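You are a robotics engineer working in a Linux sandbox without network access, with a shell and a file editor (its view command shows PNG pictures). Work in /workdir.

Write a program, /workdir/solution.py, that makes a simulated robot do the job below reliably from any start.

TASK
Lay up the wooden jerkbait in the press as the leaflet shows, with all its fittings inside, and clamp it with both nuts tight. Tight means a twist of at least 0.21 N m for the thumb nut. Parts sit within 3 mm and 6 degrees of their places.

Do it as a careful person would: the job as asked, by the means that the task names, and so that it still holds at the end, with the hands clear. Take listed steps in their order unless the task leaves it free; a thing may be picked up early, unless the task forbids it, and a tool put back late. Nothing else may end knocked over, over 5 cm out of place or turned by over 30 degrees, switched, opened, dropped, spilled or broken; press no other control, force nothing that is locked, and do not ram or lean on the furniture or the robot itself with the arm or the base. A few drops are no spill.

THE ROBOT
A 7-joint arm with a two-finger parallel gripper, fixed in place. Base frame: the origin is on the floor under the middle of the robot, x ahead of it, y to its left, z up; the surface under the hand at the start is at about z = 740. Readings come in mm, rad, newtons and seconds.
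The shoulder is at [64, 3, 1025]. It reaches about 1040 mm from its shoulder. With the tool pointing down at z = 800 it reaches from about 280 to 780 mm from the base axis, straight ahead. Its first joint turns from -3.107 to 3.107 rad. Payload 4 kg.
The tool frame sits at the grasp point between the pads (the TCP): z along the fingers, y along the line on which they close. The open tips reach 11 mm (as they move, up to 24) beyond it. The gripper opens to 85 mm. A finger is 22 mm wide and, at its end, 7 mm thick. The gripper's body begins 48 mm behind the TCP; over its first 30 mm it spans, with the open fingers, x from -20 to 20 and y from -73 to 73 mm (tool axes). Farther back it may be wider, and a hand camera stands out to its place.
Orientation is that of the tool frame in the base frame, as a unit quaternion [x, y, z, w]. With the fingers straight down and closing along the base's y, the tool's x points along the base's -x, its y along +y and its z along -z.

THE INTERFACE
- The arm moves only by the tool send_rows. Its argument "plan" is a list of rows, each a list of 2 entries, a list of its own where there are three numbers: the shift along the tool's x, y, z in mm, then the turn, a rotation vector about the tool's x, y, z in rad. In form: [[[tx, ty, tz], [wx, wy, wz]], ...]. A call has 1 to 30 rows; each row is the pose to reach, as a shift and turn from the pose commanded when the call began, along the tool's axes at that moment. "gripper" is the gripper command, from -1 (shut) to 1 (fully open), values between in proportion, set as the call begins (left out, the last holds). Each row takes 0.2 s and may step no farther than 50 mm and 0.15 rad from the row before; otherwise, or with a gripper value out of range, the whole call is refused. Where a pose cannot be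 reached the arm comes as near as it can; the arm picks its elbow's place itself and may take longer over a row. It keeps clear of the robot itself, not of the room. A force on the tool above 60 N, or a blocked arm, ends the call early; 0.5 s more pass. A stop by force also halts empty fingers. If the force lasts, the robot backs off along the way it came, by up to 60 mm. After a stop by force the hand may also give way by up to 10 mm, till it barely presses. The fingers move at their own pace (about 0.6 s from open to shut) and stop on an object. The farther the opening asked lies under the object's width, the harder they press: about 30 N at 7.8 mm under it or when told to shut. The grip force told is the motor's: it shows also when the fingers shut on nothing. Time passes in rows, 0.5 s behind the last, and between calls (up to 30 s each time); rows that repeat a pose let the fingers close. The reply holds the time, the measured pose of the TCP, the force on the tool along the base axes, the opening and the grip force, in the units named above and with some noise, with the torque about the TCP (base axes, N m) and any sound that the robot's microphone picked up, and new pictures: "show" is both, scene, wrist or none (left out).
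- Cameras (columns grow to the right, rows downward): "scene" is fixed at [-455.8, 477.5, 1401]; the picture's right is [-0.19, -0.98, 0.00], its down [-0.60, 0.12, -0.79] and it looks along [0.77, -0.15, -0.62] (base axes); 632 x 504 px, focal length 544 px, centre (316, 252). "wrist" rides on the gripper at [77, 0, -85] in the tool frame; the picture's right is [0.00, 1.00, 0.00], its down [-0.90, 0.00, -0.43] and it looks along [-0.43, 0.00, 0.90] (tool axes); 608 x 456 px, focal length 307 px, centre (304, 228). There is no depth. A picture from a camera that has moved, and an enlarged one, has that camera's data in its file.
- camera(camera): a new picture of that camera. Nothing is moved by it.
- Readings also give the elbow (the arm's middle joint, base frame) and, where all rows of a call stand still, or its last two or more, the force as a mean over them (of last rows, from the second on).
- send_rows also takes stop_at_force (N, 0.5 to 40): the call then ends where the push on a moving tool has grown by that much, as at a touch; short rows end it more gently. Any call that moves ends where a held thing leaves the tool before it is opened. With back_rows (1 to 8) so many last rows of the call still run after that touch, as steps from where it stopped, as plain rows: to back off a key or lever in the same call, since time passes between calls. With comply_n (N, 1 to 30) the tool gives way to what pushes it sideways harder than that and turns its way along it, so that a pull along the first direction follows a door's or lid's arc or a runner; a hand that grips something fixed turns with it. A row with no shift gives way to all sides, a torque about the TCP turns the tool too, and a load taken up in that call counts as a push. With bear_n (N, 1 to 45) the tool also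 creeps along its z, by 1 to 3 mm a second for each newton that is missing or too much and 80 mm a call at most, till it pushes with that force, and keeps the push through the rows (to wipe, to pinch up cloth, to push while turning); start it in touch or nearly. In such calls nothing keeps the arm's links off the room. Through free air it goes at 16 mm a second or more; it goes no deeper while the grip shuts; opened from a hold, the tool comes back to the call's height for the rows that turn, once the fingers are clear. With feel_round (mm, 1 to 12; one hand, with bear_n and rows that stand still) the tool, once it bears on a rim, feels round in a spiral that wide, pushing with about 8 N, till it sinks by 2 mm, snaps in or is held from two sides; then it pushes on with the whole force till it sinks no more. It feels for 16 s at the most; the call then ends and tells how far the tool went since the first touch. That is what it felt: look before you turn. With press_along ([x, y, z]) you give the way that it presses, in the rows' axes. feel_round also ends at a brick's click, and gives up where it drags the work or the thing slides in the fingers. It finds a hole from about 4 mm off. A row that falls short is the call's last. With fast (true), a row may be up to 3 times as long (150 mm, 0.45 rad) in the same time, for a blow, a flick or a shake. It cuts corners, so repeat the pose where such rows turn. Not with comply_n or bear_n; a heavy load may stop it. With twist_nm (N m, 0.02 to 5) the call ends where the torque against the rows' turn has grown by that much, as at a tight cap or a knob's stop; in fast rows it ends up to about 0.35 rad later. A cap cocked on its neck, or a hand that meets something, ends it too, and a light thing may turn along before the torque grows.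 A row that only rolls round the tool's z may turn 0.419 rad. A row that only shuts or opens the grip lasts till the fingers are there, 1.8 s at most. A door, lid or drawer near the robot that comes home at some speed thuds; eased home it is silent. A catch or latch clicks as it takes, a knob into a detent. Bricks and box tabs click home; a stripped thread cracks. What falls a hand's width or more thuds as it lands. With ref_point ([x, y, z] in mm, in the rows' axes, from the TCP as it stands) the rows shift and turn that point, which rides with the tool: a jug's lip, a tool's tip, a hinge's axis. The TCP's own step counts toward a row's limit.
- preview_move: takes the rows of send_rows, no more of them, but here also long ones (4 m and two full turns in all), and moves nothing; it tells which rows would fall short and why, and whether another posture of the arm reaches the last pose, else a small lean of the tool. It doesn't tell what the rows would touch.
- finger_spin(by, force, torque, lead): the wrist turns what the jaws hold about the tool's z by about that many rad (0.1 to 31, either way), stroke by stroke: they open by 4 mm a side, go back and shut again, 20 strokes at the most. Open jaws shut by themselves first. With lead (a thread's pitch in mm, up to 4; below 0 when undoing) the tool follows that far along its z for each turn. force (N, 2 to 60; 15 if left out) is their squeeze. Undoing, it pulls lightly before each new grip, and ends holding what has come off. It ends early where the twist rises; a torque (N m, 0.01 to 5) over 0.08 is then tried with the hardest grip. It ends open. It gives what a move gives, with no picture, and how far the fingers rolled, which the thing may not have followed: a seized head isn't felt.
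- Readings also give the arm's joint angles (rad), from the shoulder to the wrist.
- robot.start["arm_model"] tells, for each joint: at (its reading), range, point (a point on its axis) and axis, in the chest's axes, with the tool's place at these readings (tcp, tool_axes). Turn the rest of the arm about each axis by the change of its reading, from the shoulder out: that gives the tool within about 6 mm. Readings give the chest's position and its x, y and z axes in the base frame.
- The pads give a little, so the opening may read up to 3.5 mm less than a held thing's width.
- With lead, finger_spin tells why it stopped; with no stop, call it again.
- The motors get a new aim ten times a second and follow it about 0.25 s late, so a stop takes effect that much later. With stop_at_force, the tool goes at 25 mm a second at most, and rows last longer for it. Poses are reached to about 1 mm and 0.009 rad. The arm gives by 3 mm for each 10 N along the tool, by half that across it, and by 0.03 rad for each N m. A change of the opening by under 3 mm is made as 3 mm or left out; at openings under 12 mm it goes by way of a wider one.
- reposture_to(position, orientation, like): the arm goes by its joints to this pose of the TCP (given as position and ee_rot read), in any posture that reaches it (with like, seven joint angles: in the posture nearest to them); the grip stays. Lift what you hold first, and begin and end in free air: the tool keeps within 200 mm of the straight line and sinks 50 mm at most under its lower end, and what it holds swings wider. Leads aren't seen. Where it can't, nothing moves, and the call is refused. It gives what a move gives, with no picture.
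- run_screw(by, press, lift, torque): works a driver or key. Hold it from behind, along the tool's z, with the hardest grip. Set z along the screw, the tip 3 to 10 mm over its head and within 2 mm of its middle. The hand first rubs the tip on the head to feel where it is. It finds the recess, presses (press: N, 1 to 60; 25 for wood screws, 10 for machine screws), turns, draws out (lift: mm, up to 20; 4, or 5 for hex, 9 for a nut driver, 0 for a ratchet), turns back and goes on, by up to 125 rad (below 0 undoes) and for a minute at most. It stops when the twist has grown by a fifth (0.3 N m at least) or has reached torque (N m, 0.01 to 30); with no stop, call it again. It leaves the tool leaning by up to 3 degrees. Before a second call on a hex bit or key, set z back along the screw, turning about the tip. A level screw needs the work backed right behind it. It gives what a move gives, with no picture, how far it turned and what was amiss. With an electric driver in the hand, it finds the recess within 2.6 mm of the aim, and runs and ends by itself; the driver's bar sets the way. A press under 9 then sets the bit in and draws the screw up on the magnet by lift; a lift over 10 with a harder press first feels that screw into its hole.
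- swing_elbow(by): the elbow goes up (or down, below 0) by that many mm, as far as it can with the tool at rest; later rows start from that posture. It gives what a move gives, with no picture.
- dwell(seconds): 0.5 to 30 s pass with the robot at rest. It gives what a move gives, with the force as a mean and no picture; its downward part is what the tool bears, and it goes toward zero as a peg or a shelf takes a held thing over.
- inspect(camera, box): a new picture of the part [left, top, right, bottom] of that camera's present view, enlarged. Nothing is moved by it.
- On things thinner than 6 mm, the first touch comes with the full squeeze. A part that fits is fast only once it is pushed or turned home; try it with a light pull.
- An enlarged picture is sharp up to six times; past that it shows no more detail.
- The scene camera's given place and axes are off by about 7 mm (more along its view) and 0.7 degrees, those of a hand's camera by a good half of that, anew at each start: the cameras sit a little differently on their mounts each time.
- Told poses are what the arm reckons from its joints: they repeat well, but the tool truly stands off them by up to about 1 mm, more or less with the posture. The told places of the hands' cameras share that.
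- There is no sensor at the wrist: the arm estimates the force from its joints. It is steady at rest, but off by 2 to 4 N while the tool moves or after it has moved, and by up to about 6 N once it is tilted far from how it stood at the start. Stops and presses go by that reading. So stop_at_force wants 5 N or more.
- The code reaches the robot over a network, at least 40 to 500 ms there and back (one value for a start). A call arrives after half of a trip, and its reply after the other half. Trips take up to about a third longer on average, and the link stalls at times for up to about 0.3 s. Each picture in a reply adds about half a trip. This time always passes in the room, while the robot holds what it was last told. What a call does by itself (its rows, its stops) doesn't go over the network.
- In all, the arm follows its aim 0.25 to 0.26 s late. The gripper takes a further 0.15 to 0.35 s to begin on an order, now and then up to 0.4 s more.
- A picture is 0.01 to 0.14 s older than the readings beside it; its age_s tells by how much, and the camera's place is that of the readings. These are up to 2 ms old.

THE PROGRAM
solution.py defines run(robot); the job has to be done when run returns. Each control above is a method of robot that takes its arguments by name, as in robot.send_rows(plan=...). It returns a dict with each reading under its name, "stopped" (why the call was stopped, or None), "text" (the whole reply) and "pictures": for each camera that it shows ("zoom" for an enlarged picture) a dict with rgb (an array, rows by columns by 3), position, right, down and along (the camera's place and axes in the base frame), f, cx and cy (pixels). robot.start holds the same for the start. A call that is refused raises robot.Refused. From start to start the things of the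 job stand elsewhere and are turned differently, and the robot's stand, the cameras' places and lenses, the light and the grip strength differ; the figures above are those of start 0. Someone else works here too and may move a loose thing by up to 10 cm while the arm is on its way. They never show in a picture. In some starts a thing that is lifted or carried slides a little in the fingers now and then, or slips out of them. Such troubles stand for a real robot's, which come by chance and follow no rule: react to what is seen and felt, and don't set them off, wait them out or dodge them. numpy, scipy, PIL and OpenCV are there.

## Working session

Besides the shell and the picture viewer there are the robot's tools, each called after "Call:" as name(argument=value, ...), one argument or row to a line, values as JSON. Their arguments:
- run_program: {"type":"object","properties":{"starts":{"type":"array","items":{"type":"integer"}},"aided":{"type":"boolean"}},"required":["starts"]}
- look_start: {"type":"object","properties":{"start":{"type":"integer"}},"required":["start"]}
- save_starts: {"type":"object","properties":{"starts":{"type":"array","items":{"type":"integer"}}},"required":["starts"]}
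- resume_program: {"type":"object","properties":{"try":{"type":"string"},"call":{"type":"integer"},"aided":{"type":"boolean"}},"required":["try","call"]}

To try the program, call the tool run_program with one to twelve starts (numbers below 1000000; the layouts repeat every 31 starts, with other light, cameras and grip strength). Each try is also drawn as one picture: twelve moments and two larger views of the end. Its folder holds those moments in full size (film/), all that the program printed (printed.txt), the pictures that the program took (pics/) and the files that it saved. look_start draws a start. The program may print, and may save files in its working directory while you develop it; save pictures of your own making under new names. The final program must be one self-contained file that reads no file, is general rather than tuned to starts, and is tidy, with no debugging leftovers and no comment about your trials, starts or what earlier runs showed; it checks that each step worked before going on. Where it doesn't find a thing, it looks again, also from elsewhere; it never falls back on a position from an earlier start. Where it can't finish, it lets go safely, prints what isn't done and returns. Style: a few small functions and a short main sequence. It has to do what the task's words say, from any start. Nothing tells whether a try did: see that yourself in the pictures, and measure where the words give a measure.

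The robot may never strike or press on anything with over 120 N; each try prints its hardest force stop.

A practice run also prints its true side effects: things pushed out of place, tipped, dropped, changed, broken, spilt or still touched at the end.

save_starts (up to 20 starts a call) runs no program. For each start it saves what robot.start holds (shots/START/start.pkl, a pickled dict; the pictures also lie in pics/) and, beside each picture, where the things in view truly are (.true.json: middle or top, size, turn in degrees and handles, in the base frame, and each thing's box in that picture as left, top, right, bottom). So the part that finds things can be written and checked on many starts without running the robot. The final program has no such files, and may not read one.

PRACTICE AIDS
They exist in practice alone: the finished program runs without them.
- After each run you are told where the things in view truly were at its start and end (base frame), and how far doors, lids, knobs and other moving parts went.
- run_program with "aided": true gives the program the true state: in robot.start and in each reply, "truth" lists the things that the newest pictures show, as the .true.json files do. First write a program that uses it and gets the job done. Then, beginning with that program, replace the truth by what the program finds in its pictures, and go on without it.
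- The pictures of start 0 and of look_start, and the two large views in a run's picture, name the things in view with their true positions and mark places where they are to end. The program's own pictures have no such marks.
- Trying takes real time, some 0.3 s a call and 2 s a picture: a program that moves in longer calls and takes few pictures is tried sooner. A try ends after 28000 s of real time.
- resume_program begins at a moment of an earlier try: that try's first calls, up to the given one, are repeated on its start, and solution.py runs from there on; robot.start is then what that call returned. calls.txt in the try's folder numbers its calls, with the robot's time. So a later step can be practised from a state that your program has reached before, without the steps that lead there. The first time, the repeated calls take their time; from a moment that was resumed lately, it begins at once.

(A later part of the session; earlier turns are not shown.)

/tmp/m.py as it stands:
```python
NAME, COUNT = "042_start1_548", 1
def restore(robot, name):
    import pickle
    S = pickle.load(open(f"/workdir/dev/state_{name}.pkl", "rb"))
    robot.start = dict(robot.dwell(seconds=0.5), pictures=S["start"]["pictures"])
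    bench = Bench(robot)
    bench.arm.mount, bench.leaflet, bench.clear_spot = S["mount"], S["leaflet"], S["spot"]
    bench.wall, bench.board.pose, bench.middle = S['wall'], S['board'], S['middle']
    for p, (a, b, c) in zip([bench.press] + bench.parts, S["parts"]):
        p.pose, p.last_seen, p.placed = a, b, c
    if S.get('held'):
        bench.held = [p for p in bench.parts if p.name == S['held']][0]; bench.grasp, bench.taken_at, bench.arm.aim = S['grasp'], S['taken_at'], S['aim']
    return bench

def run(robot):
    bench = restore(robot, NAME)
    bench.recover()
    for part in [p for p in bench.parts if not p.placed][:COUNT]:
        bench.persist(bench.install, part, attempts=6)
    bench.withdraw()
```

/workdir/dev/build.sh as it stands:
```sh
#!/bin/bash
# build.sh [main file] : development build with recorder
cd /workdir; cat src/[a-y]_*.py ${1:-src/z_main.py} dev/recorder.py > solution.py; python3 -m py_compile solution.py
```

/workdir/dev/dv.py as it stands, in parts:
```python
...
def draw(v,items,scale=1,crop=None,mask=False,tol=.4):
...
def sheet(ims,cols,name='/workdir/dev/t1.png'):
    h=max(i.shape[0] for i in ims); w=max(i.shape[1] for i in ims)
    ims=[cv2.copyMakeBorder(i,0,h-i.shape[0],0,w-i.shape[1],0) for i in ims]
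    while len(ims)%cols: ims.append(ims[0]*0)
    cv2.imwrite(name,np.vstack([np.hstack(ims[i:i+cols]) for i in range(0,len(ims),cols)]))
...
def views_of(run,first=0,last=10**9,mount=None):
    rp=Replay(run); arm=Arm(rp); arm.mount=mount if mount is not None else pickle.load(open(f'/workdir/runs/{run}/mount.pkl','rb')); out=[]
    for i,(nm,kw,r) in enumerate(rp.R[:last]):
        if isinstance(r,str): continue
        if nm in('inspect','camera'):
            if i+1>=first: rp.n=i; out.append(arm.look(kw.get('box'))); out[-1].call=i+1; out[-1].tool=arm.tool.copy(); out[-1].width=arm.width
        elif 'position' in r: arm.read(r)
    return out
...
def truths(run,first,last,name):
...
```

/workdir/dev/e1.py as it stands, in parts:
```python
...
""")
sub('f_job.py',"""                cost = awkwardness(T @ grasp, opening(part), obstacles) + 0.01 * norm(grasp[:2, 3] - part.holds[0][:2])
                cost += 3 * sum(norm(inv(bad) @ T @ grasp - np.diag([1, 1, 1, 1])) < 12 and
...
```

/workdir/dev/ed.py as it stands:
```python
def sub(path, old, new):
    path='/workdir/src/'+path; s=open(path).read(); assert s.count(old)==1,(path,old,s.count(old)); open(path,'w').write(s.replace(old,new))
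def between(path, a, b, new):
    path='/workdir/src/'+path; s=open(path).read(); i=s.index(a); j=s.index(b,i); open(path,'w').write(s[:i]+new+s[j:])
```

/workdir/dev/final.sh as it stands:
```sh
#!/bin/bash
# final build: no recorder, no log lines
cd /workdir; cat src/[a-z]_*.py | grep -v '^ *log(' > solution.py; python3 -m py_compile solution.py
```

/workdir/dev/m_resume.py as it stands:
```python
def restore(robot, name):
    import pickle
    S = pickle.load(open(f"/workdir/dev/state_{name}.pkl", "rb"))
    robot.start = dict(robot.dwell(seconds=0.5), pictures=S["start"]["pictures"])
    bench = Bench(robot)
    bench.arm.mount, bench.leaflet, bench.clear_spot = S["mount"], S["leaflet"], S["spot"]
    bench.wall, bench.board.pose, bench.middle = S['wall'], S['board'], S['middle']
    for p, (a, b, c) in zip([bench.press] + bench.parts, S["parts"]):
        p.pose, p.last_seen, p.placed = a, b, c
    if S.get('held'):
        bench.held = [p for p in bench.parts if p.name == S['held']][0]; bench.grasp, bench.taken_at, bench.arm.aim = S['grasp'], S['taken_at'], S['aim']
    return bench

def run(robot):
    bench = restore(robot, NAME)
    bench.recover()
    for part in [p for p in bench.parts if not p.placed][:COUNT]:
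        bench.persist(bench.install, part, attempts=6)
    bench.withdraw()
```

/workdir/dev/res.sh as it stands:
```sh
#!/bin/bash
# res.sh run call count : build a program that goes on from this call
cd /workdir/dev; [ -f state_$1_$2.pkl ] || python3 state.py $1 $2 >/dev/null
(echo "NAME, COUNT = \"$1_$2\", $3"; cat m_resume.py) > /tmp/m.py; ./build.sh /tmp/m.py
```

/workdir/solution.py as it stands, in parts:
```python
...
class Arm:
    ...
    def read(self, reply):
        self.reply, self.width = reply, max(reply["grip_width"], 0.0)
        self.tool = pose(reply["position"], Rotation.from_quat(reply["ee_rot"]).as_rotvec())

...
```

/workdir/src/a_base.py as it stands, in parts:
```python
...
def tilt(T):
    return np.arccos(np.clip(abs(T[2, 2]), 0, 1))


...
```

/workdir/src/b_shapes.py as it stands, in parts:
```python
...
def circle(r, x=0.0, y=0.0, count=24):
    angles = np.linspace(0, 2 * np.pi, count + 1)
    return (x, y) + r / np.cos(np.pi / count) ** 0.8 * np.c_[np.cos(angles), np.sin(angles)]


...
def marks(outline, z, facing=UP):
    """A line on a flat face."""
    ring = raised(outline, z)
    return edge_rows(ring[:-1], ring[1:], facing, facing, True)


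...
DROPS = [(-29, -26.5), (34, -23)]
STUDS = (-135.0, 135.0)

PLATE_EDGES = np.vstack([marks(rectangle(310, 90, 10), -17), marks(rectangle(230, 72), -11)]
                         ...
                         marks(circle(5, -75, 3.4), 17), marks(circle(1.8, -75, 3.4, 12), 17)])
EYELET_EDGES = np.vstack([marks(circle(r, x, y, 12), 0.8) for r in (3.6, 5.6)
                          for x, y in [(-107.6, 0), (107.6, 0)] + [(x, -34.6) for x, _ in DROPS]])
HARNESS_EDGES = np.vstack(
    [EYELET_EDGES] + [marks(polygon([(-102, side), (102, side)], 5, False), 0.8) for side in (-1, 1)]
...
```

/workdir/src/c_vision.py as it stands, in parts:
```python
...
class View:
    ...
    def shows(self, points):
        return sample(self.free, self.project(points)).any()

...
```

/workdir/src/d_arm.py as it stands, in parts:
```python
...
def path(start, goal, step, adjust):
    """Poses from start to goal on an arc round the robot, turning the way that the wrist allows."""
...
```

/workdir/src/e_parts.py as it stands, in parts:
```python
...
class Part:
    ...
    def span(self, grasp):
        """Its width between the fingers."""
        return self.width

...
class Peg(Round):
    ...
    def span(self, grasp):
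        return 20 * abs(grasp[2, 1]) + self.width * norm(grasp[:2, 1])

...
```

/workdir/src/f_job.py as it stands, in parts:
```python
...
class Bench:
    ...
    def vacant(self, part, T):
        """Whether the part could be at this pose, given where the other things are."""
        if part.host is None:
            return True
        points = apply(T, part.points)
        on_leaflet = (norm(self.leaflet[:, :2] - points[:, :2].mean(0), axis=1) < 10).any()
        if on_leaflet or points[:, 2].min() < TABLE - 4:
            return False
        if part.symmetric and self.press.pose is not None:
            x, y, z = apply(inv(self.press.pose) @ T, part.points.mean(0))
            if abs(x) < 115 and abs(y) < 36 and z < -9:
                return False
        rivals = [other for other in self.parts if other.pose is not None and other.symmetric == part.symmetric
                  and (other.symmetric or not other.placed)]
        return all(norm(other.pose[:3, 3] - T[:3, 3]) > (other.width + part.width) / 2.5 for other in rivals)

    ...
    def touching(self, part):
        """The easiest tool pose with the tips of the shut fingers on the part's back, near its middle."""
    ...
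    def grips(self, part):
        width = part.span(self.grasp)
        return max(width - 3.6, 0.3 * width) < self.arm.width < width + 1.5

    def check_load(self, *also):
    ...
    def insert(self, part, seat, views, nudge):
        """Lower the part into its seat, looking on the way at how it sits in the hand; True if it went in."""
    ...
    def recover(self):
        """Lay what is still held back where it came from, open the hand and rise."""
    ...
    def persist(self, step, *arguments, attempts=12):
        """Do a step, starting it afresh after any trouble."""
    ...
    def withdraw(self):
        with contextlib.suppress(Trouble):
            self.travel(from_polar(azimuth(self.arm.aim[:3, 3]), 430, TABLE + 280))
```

```bash
cd /workdir/dev && cp ../runs/042_start1/mount.pkl ../runs/046_start1/ && python3 - <<'E'
from dv import *
truths('046_start1',40,90,'dowel')
ims=[]
for v in views_of('046_start1',41,52): ims.append(draw(v,[],crop=(np.array((498,482,744.)),100)))
p=np.array((500,490,744.))
for v in views_of('046_start1',53,82):
    if v.shows(p[None]): ims.append(draw(v,[],crop=(p,100)))
sheet(ims[:8],4)
E
```

```text
40 [('beech dow', [498.0, 482.0, 744.0], 94.0, 90)]
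44 [('beech dow', [498.0, 482.0, 744.0], 31.0, 88)]
45 [('beech dow', [498.0, 482.0, 744.0], 33.0, 90)]
81 [('beech dow', [521.0, 187.0, 761.0], -44.0, 0), ('beech dow', [498.0, 482.0, 744.0], 33.0, 90)]
85 [('beech dow', [498.0, 482.0, 744.0], 33.0, 90)]
```

View /workdir/dev/t1.png

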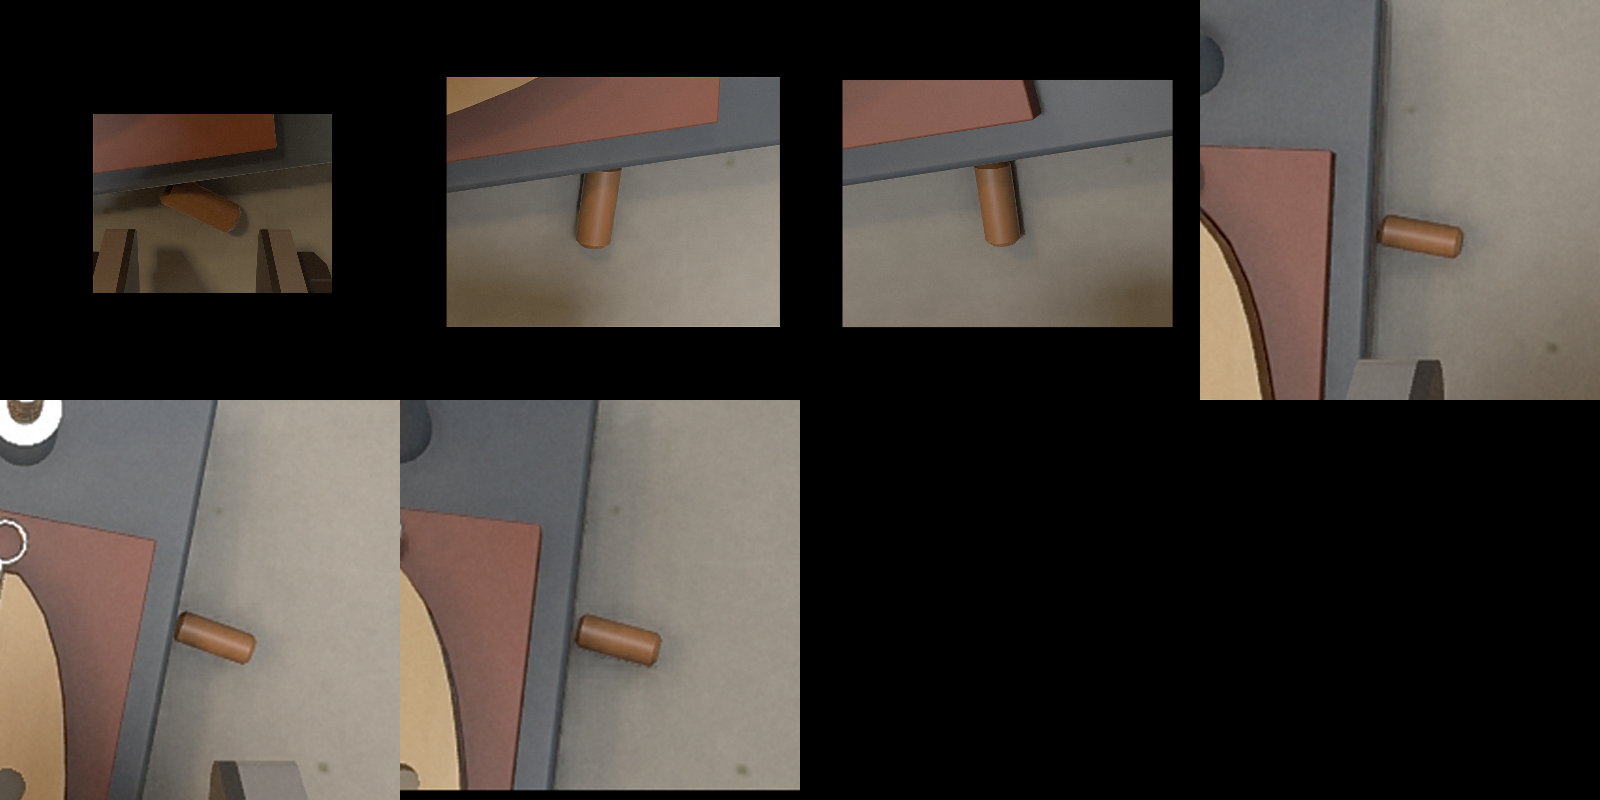

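```bash
cd /workdir && python3 - <<'E'
import sys; sys.path.insert(0,'dev')
from ed import *
sub('b_shapes.py','''STUDS = (-135.0, 135.0)
''','''EYELETS = [(-107.6, 0), (107.6, 0)] + [(x, -34.6) for x, _ in DROPS]
STUDS = (-135.0, 135.0)
''')
sub('b_shapes.py','''EYELET_EDGES = np.vstack([marks(circle(r, x, y, 12), 0.8) for r in (3.6, 5.6)
                          for x, y in [(-107.6, 0), (107.6, 0)] + [(x, -34.6) for x, _ in DROPS]])
''','''EYELET_EDGES = np.vstack([marks(circle(r, x, y, 12), 0.8) for r in (3.6, 5.6) for x, y in EYELETS])
''')
sub('f_job.py','''            if abs(x) < 115 and abs(y) < 36 and z < -9:
                return False
''','''            in_eyelet = z < 0 and norm(np.subtract(EYELETS, (x, y)), axis=1).min() < 5
            if in_eyelet or (abs(x) < 115 and abs(y) < 36 and z < -9):
                return False
''')
sub('f_job.py','''        width = part.span(self.grasp)
        return max(width - 3.6, 0.3 * width) < self.arm.width < width + 1.5
''','''        return max(part.width - 3.6, 0.3 * part.width) < self.arm.width < part.span(self.grasp) + 1.5
''')
E
dev/res.sh 042_start1 548 1
```

```text
(no output)
```

Call:
resume_program(
  try="042_start1",
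  call=548,
  aided=true,
)

```text
start 1: the program ran to its end; ended at 952 s after 183 calls; force stops 0; side effects: none; picture: runs/047_start1/film.png
truly, at the start (base frame, mm): glue press middle [389.0, 461.0, 777.0], turned -139.0 degrees; grooved lure half middle [126.0, 590.0, 757.0], turned -54.0 degrees; wire harness middle [250.0, 678.0, 762.0], turned -54.0 degrees; large lead weight middle [607.0, 104.0, 761.0], turned -44.0 degrees; medium lead weight middle [628.0, 223.0, 759.0], turned -62.0 degrees; small lead weight middle [545.0, 261.0, 759.0], turned 50.0 degrees; red rattle middle [679.0, 297.0, 759.0], turned 85.0 degrees; beech dowel middle [521.0, 187.0, 761.0], turned -44.0 degrees; plain lure half middle [191.0, 636.0, 757.0], turned -54.0 degrees; clamp bar middle [693.0, 92.0, 763.0], turned -122.0 degrees; thumb nut middle [600.0, 295.0, 757.0], turned 19.0 degrees; thumb nut middle [683.0, 218.0, 757.0], turned -44.0 degrees; weights board middle [641.0, 189.0, 747.0], turned -44.0 degrees
truly, at the end (base frame, mm): glue press middle [389.0, 461.0, 777.0], turned -139.0 degrees; grooved lure half middle [389.0, 461.0, 763.0], turned -139.0 degrees; wire harness middle [378.0, 474.0, 770.0], turned -139.0 degrees; large lead weight middle [389.0, 479.0, 774.0], turned -2.0 degrees; medium lead weight middle [415.0, 500.0, 774.0], turned -5.0 degrees; small lead weight middle [371.0, 462.0, 774.0], turned -137.0 degrees; red rattle middle [404.0, 456.0, 774.0], turned 72.0 degrees; beech dowel middle [521.0, 187.0, 761.0], turned -44.0 degrees; beech dowel middle [436.0, 486.0, 774.0], turned -79.0 degrees; plain lure half middle [191.0, 636.0, 757.0], turned -55.0 degrees; clamp bar middle [693.0, 92.0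, 763.0], turned -122.0 degrees; thumb nut middle [600.0, 295.0, 757.0], turned 19.0 degrees; thumb nut middle [683.0, 218.0, 757.0], turned -44.0 degrees; jerkbait board middle [195.0, 639.0, 750.0], turned -54.0 degrees
Setback: the head dowel is not where I expected it.
Setback: the head dowel is not where I expected it.
Setback: stopped in row 5: the held thing left the tool.
Setback: the head dowel is not where I expected it.
calls 183 cpu 22
```

```bash
cd /workdir && grep -v "in hand\|host" runs/047_start1/log.txt | cut -c1-130 | head -40
```

```text
[2] find head dowel [502.3 481.9 881.4]
[32] found head dowel 0.61 [341.76 460.97 776.77] 0.23
[32] pick head dowel [  1.02 539.8  801.84  -1.54   0.11  -0.02] grasp (array([-2.11,  1.22, 25.16]), 0.12)
[37]   confirm head dowel 0.49 shift [-1.43  0.45 -2.11] at [340.34 461.41 774.66] tilt 0.507 colour 0.2
[37] TROUBLE the head dowel is not where I expected it
[38] find head dowel [502.3 481.9 881.4]
[68] found head dowel 0.63 [497.52 480.48 744.98] 1.55
[68] pick head dowel [  0.82 647.66 765.57   1.32  -0.    -0.  ] grasp (array([-20.47,  -7.53,   4.58]), 1.55)
[73]   confirm head dowel 0.69 shift [0.63 1.1  0.03] at [498.15 481.58 745.01] tilt 1.56 colour 0.0
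[76]   feel None short -0.13 [-0.3, -0.1, 0.4]
[77]   confirm head dowel 0.62 shift [ 0.02  0.11 -0.07] at [498.18 481.69 744.94] tilt 1.56 colour 0.0
[79]   feel None short -0.54 [-0.6, -0.1, 0.2]
[80]   width 7.9 23.8
[86]   feel None short -0.37 [-0.5, 0.7, 1.2]
[88] pick head dowel [  1.43 576.98 772.     0.81   0.71  -0.68] grasp (array([-18.3 ,  -0.01,  19.35]), 0.6)
[93]   confirm head dowel 0.23 shift [-1.82 -0.58 -2.34] at [125.35 586.29 751.63] tilt 1.569 colour 0.0
[93] found head dowel 0.79 [123.67 578.58 752.3 ] 1.57
[93] TROUBLE the head dowel is not where I expected it
[96] pick head dowel [  1.47 563.48 770.52  -0.3   -0.29  -0.93] grasp (array([-18.31,  -0.12,  19.36]), 0.6)
[101]   confirm head dowel 0.76 shift [-0.26  0.23  0.97] at [123.4  578.81 753.27] tilt 1.565 colour 0.0
[104]   feel None short -0.03 [-1.3, 0.9, -0.1]
[105]   confirm head dowel 0.73 shift [ 0.59  0.63 -0.85] at [123.99 579.44 752.42] tilt 1.558 colour 0.0
[107]   feel None short 1.38 [-2.1, 0.7, 2.2]
[109]   width 7.7 23.9
[111] TROUBLE stopped in row 5: the held thing left the tool; the commanded pose is now the measured one
[113] find head dowel [ 80.7 546.7 846.4]
[143] found head dowel 0.54 [116.68 596.72 754.02] 1.55
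[143] pick head dowel [  1.49 580.93 771.92  -0.36  -0.35  -0.93] grasp (array([-18.29,   0.12,  19.33]), 0.6)
[148]   confirm head dowel 0.77 shift [ 0.19  1.99 -0.52] at [116.86 598.71 753.5 ] tilt 1.566 colour 0.0
[148] found head dowel 0.62 [119.94 601.09 748.27] 1.53
[148] TROUBLE the head dowel is not where I expected it
[151] pick head dowel [  1.48 585.1  765.64  -0.34  -0.33  -0.96] grasp (array([-18.24,   0.08,  19.26]), 0.6)
[156]   confirm head dowel 0.79 shift [-2.65 -1.87  4.33] at [117.29 599.22 752.6 ] tilt 1.559 colour 0.0
[159]   feel None short -0.07 [-0.4, 1.1, -0.3]
[160]   confirm head dowel 0.84 shift [-0.1  -0.1   0.19] at [117.19 599.12 752.79] tilt 1.56 colour 0.0
[162]   feel None short 0.76 [-2.2, -0.4, 0.7]
[163]   width 7.7 23.5
[165] place head dowel [  0.88 614.6  801.29  -1.48   0.59   0.06]
[175]   feel None short 0.39 [-1.0, 1.1, 0.8]
[182]   confirm head dowel 0.85 shift [-0.04  0.22  0.1 ] at [435.81 485.04 774.13] tilt 0.0 colour 0.0
```

```bash
cd /workdir && python3 - <<'E'
import sys; sys.path.insert(0,'dev')
from ed import *
sub('f_job.py','in_eyelet = z < 0 and','in_eyelet = tilt(T) < 0.5 and')
E
cd dev; (echo 'NAME = "042_start30_982"'; sed -n '1,/^    return bench/p' m_resume.py; cat <<'E'

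def run(robot):
    bench = restore(robot, NAME)
    bench.recover()
    bench.parts[1].pose = None
    try: bench.persist(bench.install, bench.parts[11], attempts=5)
    except Trouble as e: print(e)
    bench.withdraw()
E
) > /tmp/m.py; ./build.sh /tmp/m.py
```

```text
(no output)
```

Call:
resume_program(
  try="042_start30",
  call=982,
  aided=true,
)

```text
start 30: the program ran to its end; ended at 1262 s after 166 calls; force stops 0; side effects: none; picture: runs/048_start30/film.png
truly, at the start (base frame, mm): glue press middle [341.0, 412.0, 777.0], turned 166.0 degrees; grooved lure half middle [-5.0, 613.0, 757.0], turned -60.0 degrees; wire harness middle [128.0, 689.0, 762.0], turned -60.0 degrees; large lead weight middle [555.0, 255.0, 759.0], turned 167.0 degrees; medium lead weight middle [595.0, 260.0, 759.0], turned -14.0 degrees; small lead weight middle [497.0, 219.0, 759.0], turned -151.0 degrees; red rattle middle [607.0, 156.0, 759.0], turned -63.0 degrees; beech dowel middle [555.0, 304.0, 759.0], turned -45.0 degrees; plain lure half middle [65.0, 653.0, 757.0], turned -60.0 degrees; clamp bar middle [600.0, 99.0, 763.0], turned 41.0 degrees; thumb nut middle [472.0, 257.0, 757.0], turned 156.0 degrees; thumb nut middle [586.0, 192.0, 757.0], turned -49.0 degrees; jerkbait board middle [69.0, 655.0, 750.0], turned -60.0 degrees; jerkbait leaflet middle [487.0, 646.0, 873.0], turned -46.0 degrees
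truly, at the end (base frame, mm): glue press middle [340.0, 412.0, 777.0], turned 166.0 degrees; grooved lure half middle [341.0, 411.0, 763.0], turned 166.0 degrees; wire harness middle [347.0, 483.0, 741.0], turned 166.0 degrees; plain lure half middle [341.0, 412.0, 780.0], turned 167.0 degrees; clamp bar middle [342.0, 413.0, 797.0], turned -14.0 degrees; thumb nut middle [472.0, 380.0, 821.0], turned 134.0 degrees; thumb nut middle [209.0, 444.0, 813.0], turned -164.0 degrees; jerkbait leaflet middle [487.0, 646.0, 873.0], turned -46.0 degrees; jerkbait board middle [69.0, 655.0, 750.0], turned -60.0 degrees; weights board middle [542.0, 167.0, 747.0], turned -49.0 degrees
calls 166 cpu 7
```

```bash
cd /workdir && grep -v "stroke\|host" runs/048_start30/log.txt | cut -c1-130 | head -40; grep -A12 "DROP head nut" runs/042_start1/log.txt | cut -c1-130 | head -3;  grep -n "TROUBLE stopped" runs/042_start1/log.txt | cut -c1-40; grep "find tail nut" runs/042_start1/log.txt | head -3
```

```text
[2] find tail nut [211.2 447.1 855.5]
[32] found tail nut 0.59 [214.7  444.78 809.25] 0.83
[36]   confirm tail nut 0.67 shift [-0.13  0.05  1.12] at [214.57 444.83 810.37] tilt 0.825 colour 0.0
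[36] CHECK tail nut 12.34 [-4.52 -1.63  5.37]
[36] pick tail nut [  1.2  479.59 832.75   2.08   0.28   0.16] grasp (array([-3.95, -0.34, 28.69]), 0.5)
[41]   confirm tail nut 0.69 shift [-0.02  0.26 -0.23] at [214.55 445.09 810.15] tilt 0.825 colour 0.0
[44]   feel None short -0.15 [-0.7, 1.0, 1.6]
[45]   confirm tail nut 0.71 shift [-0.02  0.02  0.01] at [214.53 445.11 810.16] tilt 0.826 colour 0.0
[47]   feel None short 0.02 [1.1, 1.5, 2.3]
[48]   width 27.5 40.0
[50] place tail nut [  1.24 472.66 841.84  -0.09   0.04   0.49]
[55]   in hand 1.0 0.54 moved [-0.03 -0.03 -0.04] [-0.53 -2.14  0.29]
[58]   in hand 1.0 0.52 moved [ 0.04 -0.   -0.02] [-0.49 -0.9   0.26]
[60]   feel None short 0.25 [-0.8, -0.9, 1.7]
[62]   in hand 1.0 0.58 moved [0.06 0.04 0.02] [ 0.18  1.79 -0.1 ]
[62]   caught [-0.01 -0.37  6.98] 0.001
[68]   confirm tail nut 0.81 shift [-0.56  0.15  7.97] at [209.71 444.65 812.63] tilt 0.0 colour 0.0
[68] CHECK tail nut 8.0 [ 0.58 -0.01  7.97]
[71]   feel None short 0.41 [1.3, 1.5, 1.9]
[165]   confirm tail nut 0.84 shift [-0.93 -0.58  0.35] at [209.34 443.92 805.45] tilt 0.0 colour 0.0
[165] CHECK tail nut 0.38 [ 0.21 -0.03  0.31]
[925] DROP head nut [569.4 422.4 901.6]
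[928] TROUBLE test drop
[929] find head nut [568.9 423.  901.9]
254:[742] TROUBLE stopped in row 4: the 
264:[776] TROUBLE stopped in row 4: the 
304:[879] TROUBLE stopped in row 4: the 
342:[1005] TROUBLE stopped in row 4: the
352:[1051] TROUBLE stopped in row 10: th
[1006] find tail nut [682.4 217.  852.1]
[1052] find tail nut [382.6 325.4 910.5]
[1167] find tail nut [382.6 325.4 910.5]
```

```bash
cd /workdir && dev/final.sh && wc -l solution.py && grep -n '.\{121,\}' solution.py; grep -n "log\b\|log(" solution.py; grep -n "open(\|pickle\|truth" solution.py; python3 -m pyflakes solution.py 2>&1 | head; python3 - <<'E'
import ast,re,collections
s=open('/workdir/solution.py').read(); t=ast.parse(s)
names=collections.Counter(re.findall(r'[A-Za-z_]\w*',s))
print('used once:',[n.name for n in ast.walk(t) if isinstance(n,(ast.FunctionDef,ast.ClassDef)) and names[n.name]<2], [x.id for n in t.body if isinstance(n,ast.Assign) for x in ast.walk(n.targets[0]) if isinstance(x,ast.Name) and names[x.id]<2])
for f in ast.walk(t):
    if isinstance(f,ast.FunctionDef):
        st={n.id for n in ast.walk(f) if isinstance(n,ast.Name) and isinstance(n.ctx,ast.Store)}; ld={n.id for n in ast.walk(f) if isinstance(n,ast.Name) and isinstance(n.ctx,ast.Load)}
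        if st-ld-{'_'}: print(f.name,st-ld)
print('longest',sorted([(f.end_lineno-f.lineno+1,f.name) for f in ast.walk(t) if isinstance(f,ast.FunctionDef)])[-6:])
print(re.findall(r'\n{4,}',s).__len__())
E
grep -n "#" solution.py | grep -v -- "-----" | cut -c1-140; tail -22 solution.py
```

```text
1541 solution.py
333:    return np.exp(np.average(np.log(found / (total + 5) + 0.05), weights=np.sqrt(total))) - 0.05
628:    tint = None                                 # the range of its log of red over green
879:    tint = np.quantile(np.log(pixels[:, 0] / pixels[:, 1]), 0.7)
python3.13: No module named pyflakes
used once: [] []
longest [(21, 'candidates'), (23, 'survey'), (24, 'bill_of_parts'), (26, 'insert'), (26, 'pick'), (26, 'tighten')]
1
18:FACE = TABLE + 32       # the height of the lure's joint in the press
98:# Edges are rows of: point, direction, the normals of the two faces that meet
99:# there, and whether it is a crease (else it shows only as a silhouette).
419:HOVER = 75.0            # how far back the hand stands to look
420:NOTCH = 0.14            # the turn of the wrist in one row
422:SPAN = (320.0, 727.0)   # from the shoulder to the wrist
423:BEND = 1.98             # of the wrist, at most
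622:    symmetric = False                           # about its own z axis
623:    cell = 2.0                                  # the grain of the search for it
624:    rough = 2.0                                 # how far off the search may leave it
625:    least = 0.45                                # the least score that counts as seeing it
626:    slack = (8, 8, 5, 0.05, 0.08, 0.1)          # how far a guess of its pose may be off
627:    slide = (2, 0.3, 2, 0.005, 0.002, 0.005)    # how far it may be off between the fingers
628:    tint = None                                 # the range of its log of red over green
629:    release = -0.5                              # how far above its seat the hand brings it
630:    least_bite = 1.5                            # how far past its core the pads have to get
636:        self.width = width                      # between the fingers
637:        self.holds = holds                      # points to aim the fingers at
639:        self.floor = floor                      # how low on it the finger tips may go
641:        self.entry = entry                      # how far above its seat it starts to go in
642:        self.deck = deck                        # how low on the host the finger tips may go
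643:        self.landmarks = host and host.edges    # the host's edges that guide it in
644:        self.showing = edges                    # its own edges that tell whether it is in
646:        self.misses, self.tried = [], []        # places where it was not, and tool poses used on it
760:    ledge = 0.0                                 # the least height of what it needs to lean on
971:CARRY = TABLE + 140     # the height of the TCP on the way
973:TIPS = 13.0             # the opening for work with the finger tips
974:LEAD = 1.25             # of the studs' thread
975:TWIST = 0.3             # N m on the nuts
976:STALLS = 5              # the twist is read with noise: it has to be felt so many times running
986:        self.wall = at(y=-2000)     # its y axis points into the room
988:        self.clear_spot = None      # where the first half has lain
1533:        # The second pass over the fittings only looks, unless one of them has been disturbed.

    def withdraw(self):
        with contextlib.suppress(Trouble):
            self.travel(from_polar(azimuth(self.arm.aim[:3, 3]), 430, TABLE + 280))




def run(robot):
    bench = Bench(robot)
    grooved, *fittings, plain, bar, head_nut, tail_nut = bench.parts
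    try:
        bench.persist(bench.survey, attempts=2)
        # The second pass over the fittings only looks, unless one of them has been disturbed.
        for part in [grooved, *fittings, *fittings[:-1], plain, bar, head_nut, tail_nut]:
            bench.persist(bench.install, part)
        bench.persist(bench.tighten, head_nut, attempts=2)
        print("The jerkbait is laid up and both nuts are tight.")
    except Trouble as trouble:
        left = [part.name for part in bench.parts if not part.placed]
        print(f"Stopped: {trouble}. Not done: {', '.join(left) or 'the last check of the nuts'}.")
    bench.withdraw()
```

```bash
cd /workdir && ls src && cat dev/final.sh && tail -5 src/f_job.py | cat -A | tail -8 && head -8 src/z_main.py | cat -A
```

```text
a_base.py
b_shapes.py
c_vision.py
d_arm.py
e_parts.py
f_job.py
z_main.py
#!/bin/bash
# final build: no recorder, no log lines
cd /workdir; cat src/[a-z]_*.py | grep -v '^ *log(' > solution.py; python3 -m py_compile solution.py
    def withdraw(self):$
        with contextlib.suppress(Trouble):$
            self.travel(from_polar(azimuth(self.arm.aim[:3, 3]), 430, TABLE + 280))$
$
$
$
$
def run(robot):$
    bench = Bench(robot)$
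    grooved, *fittings, plain, bar, head_nut, tail_nut = bench.parts$
    try:$
        bench.persist(bench.survey, attempts=2)$
        # The second pass over the fittings only looks, unless one of them has been disturbed.$
```

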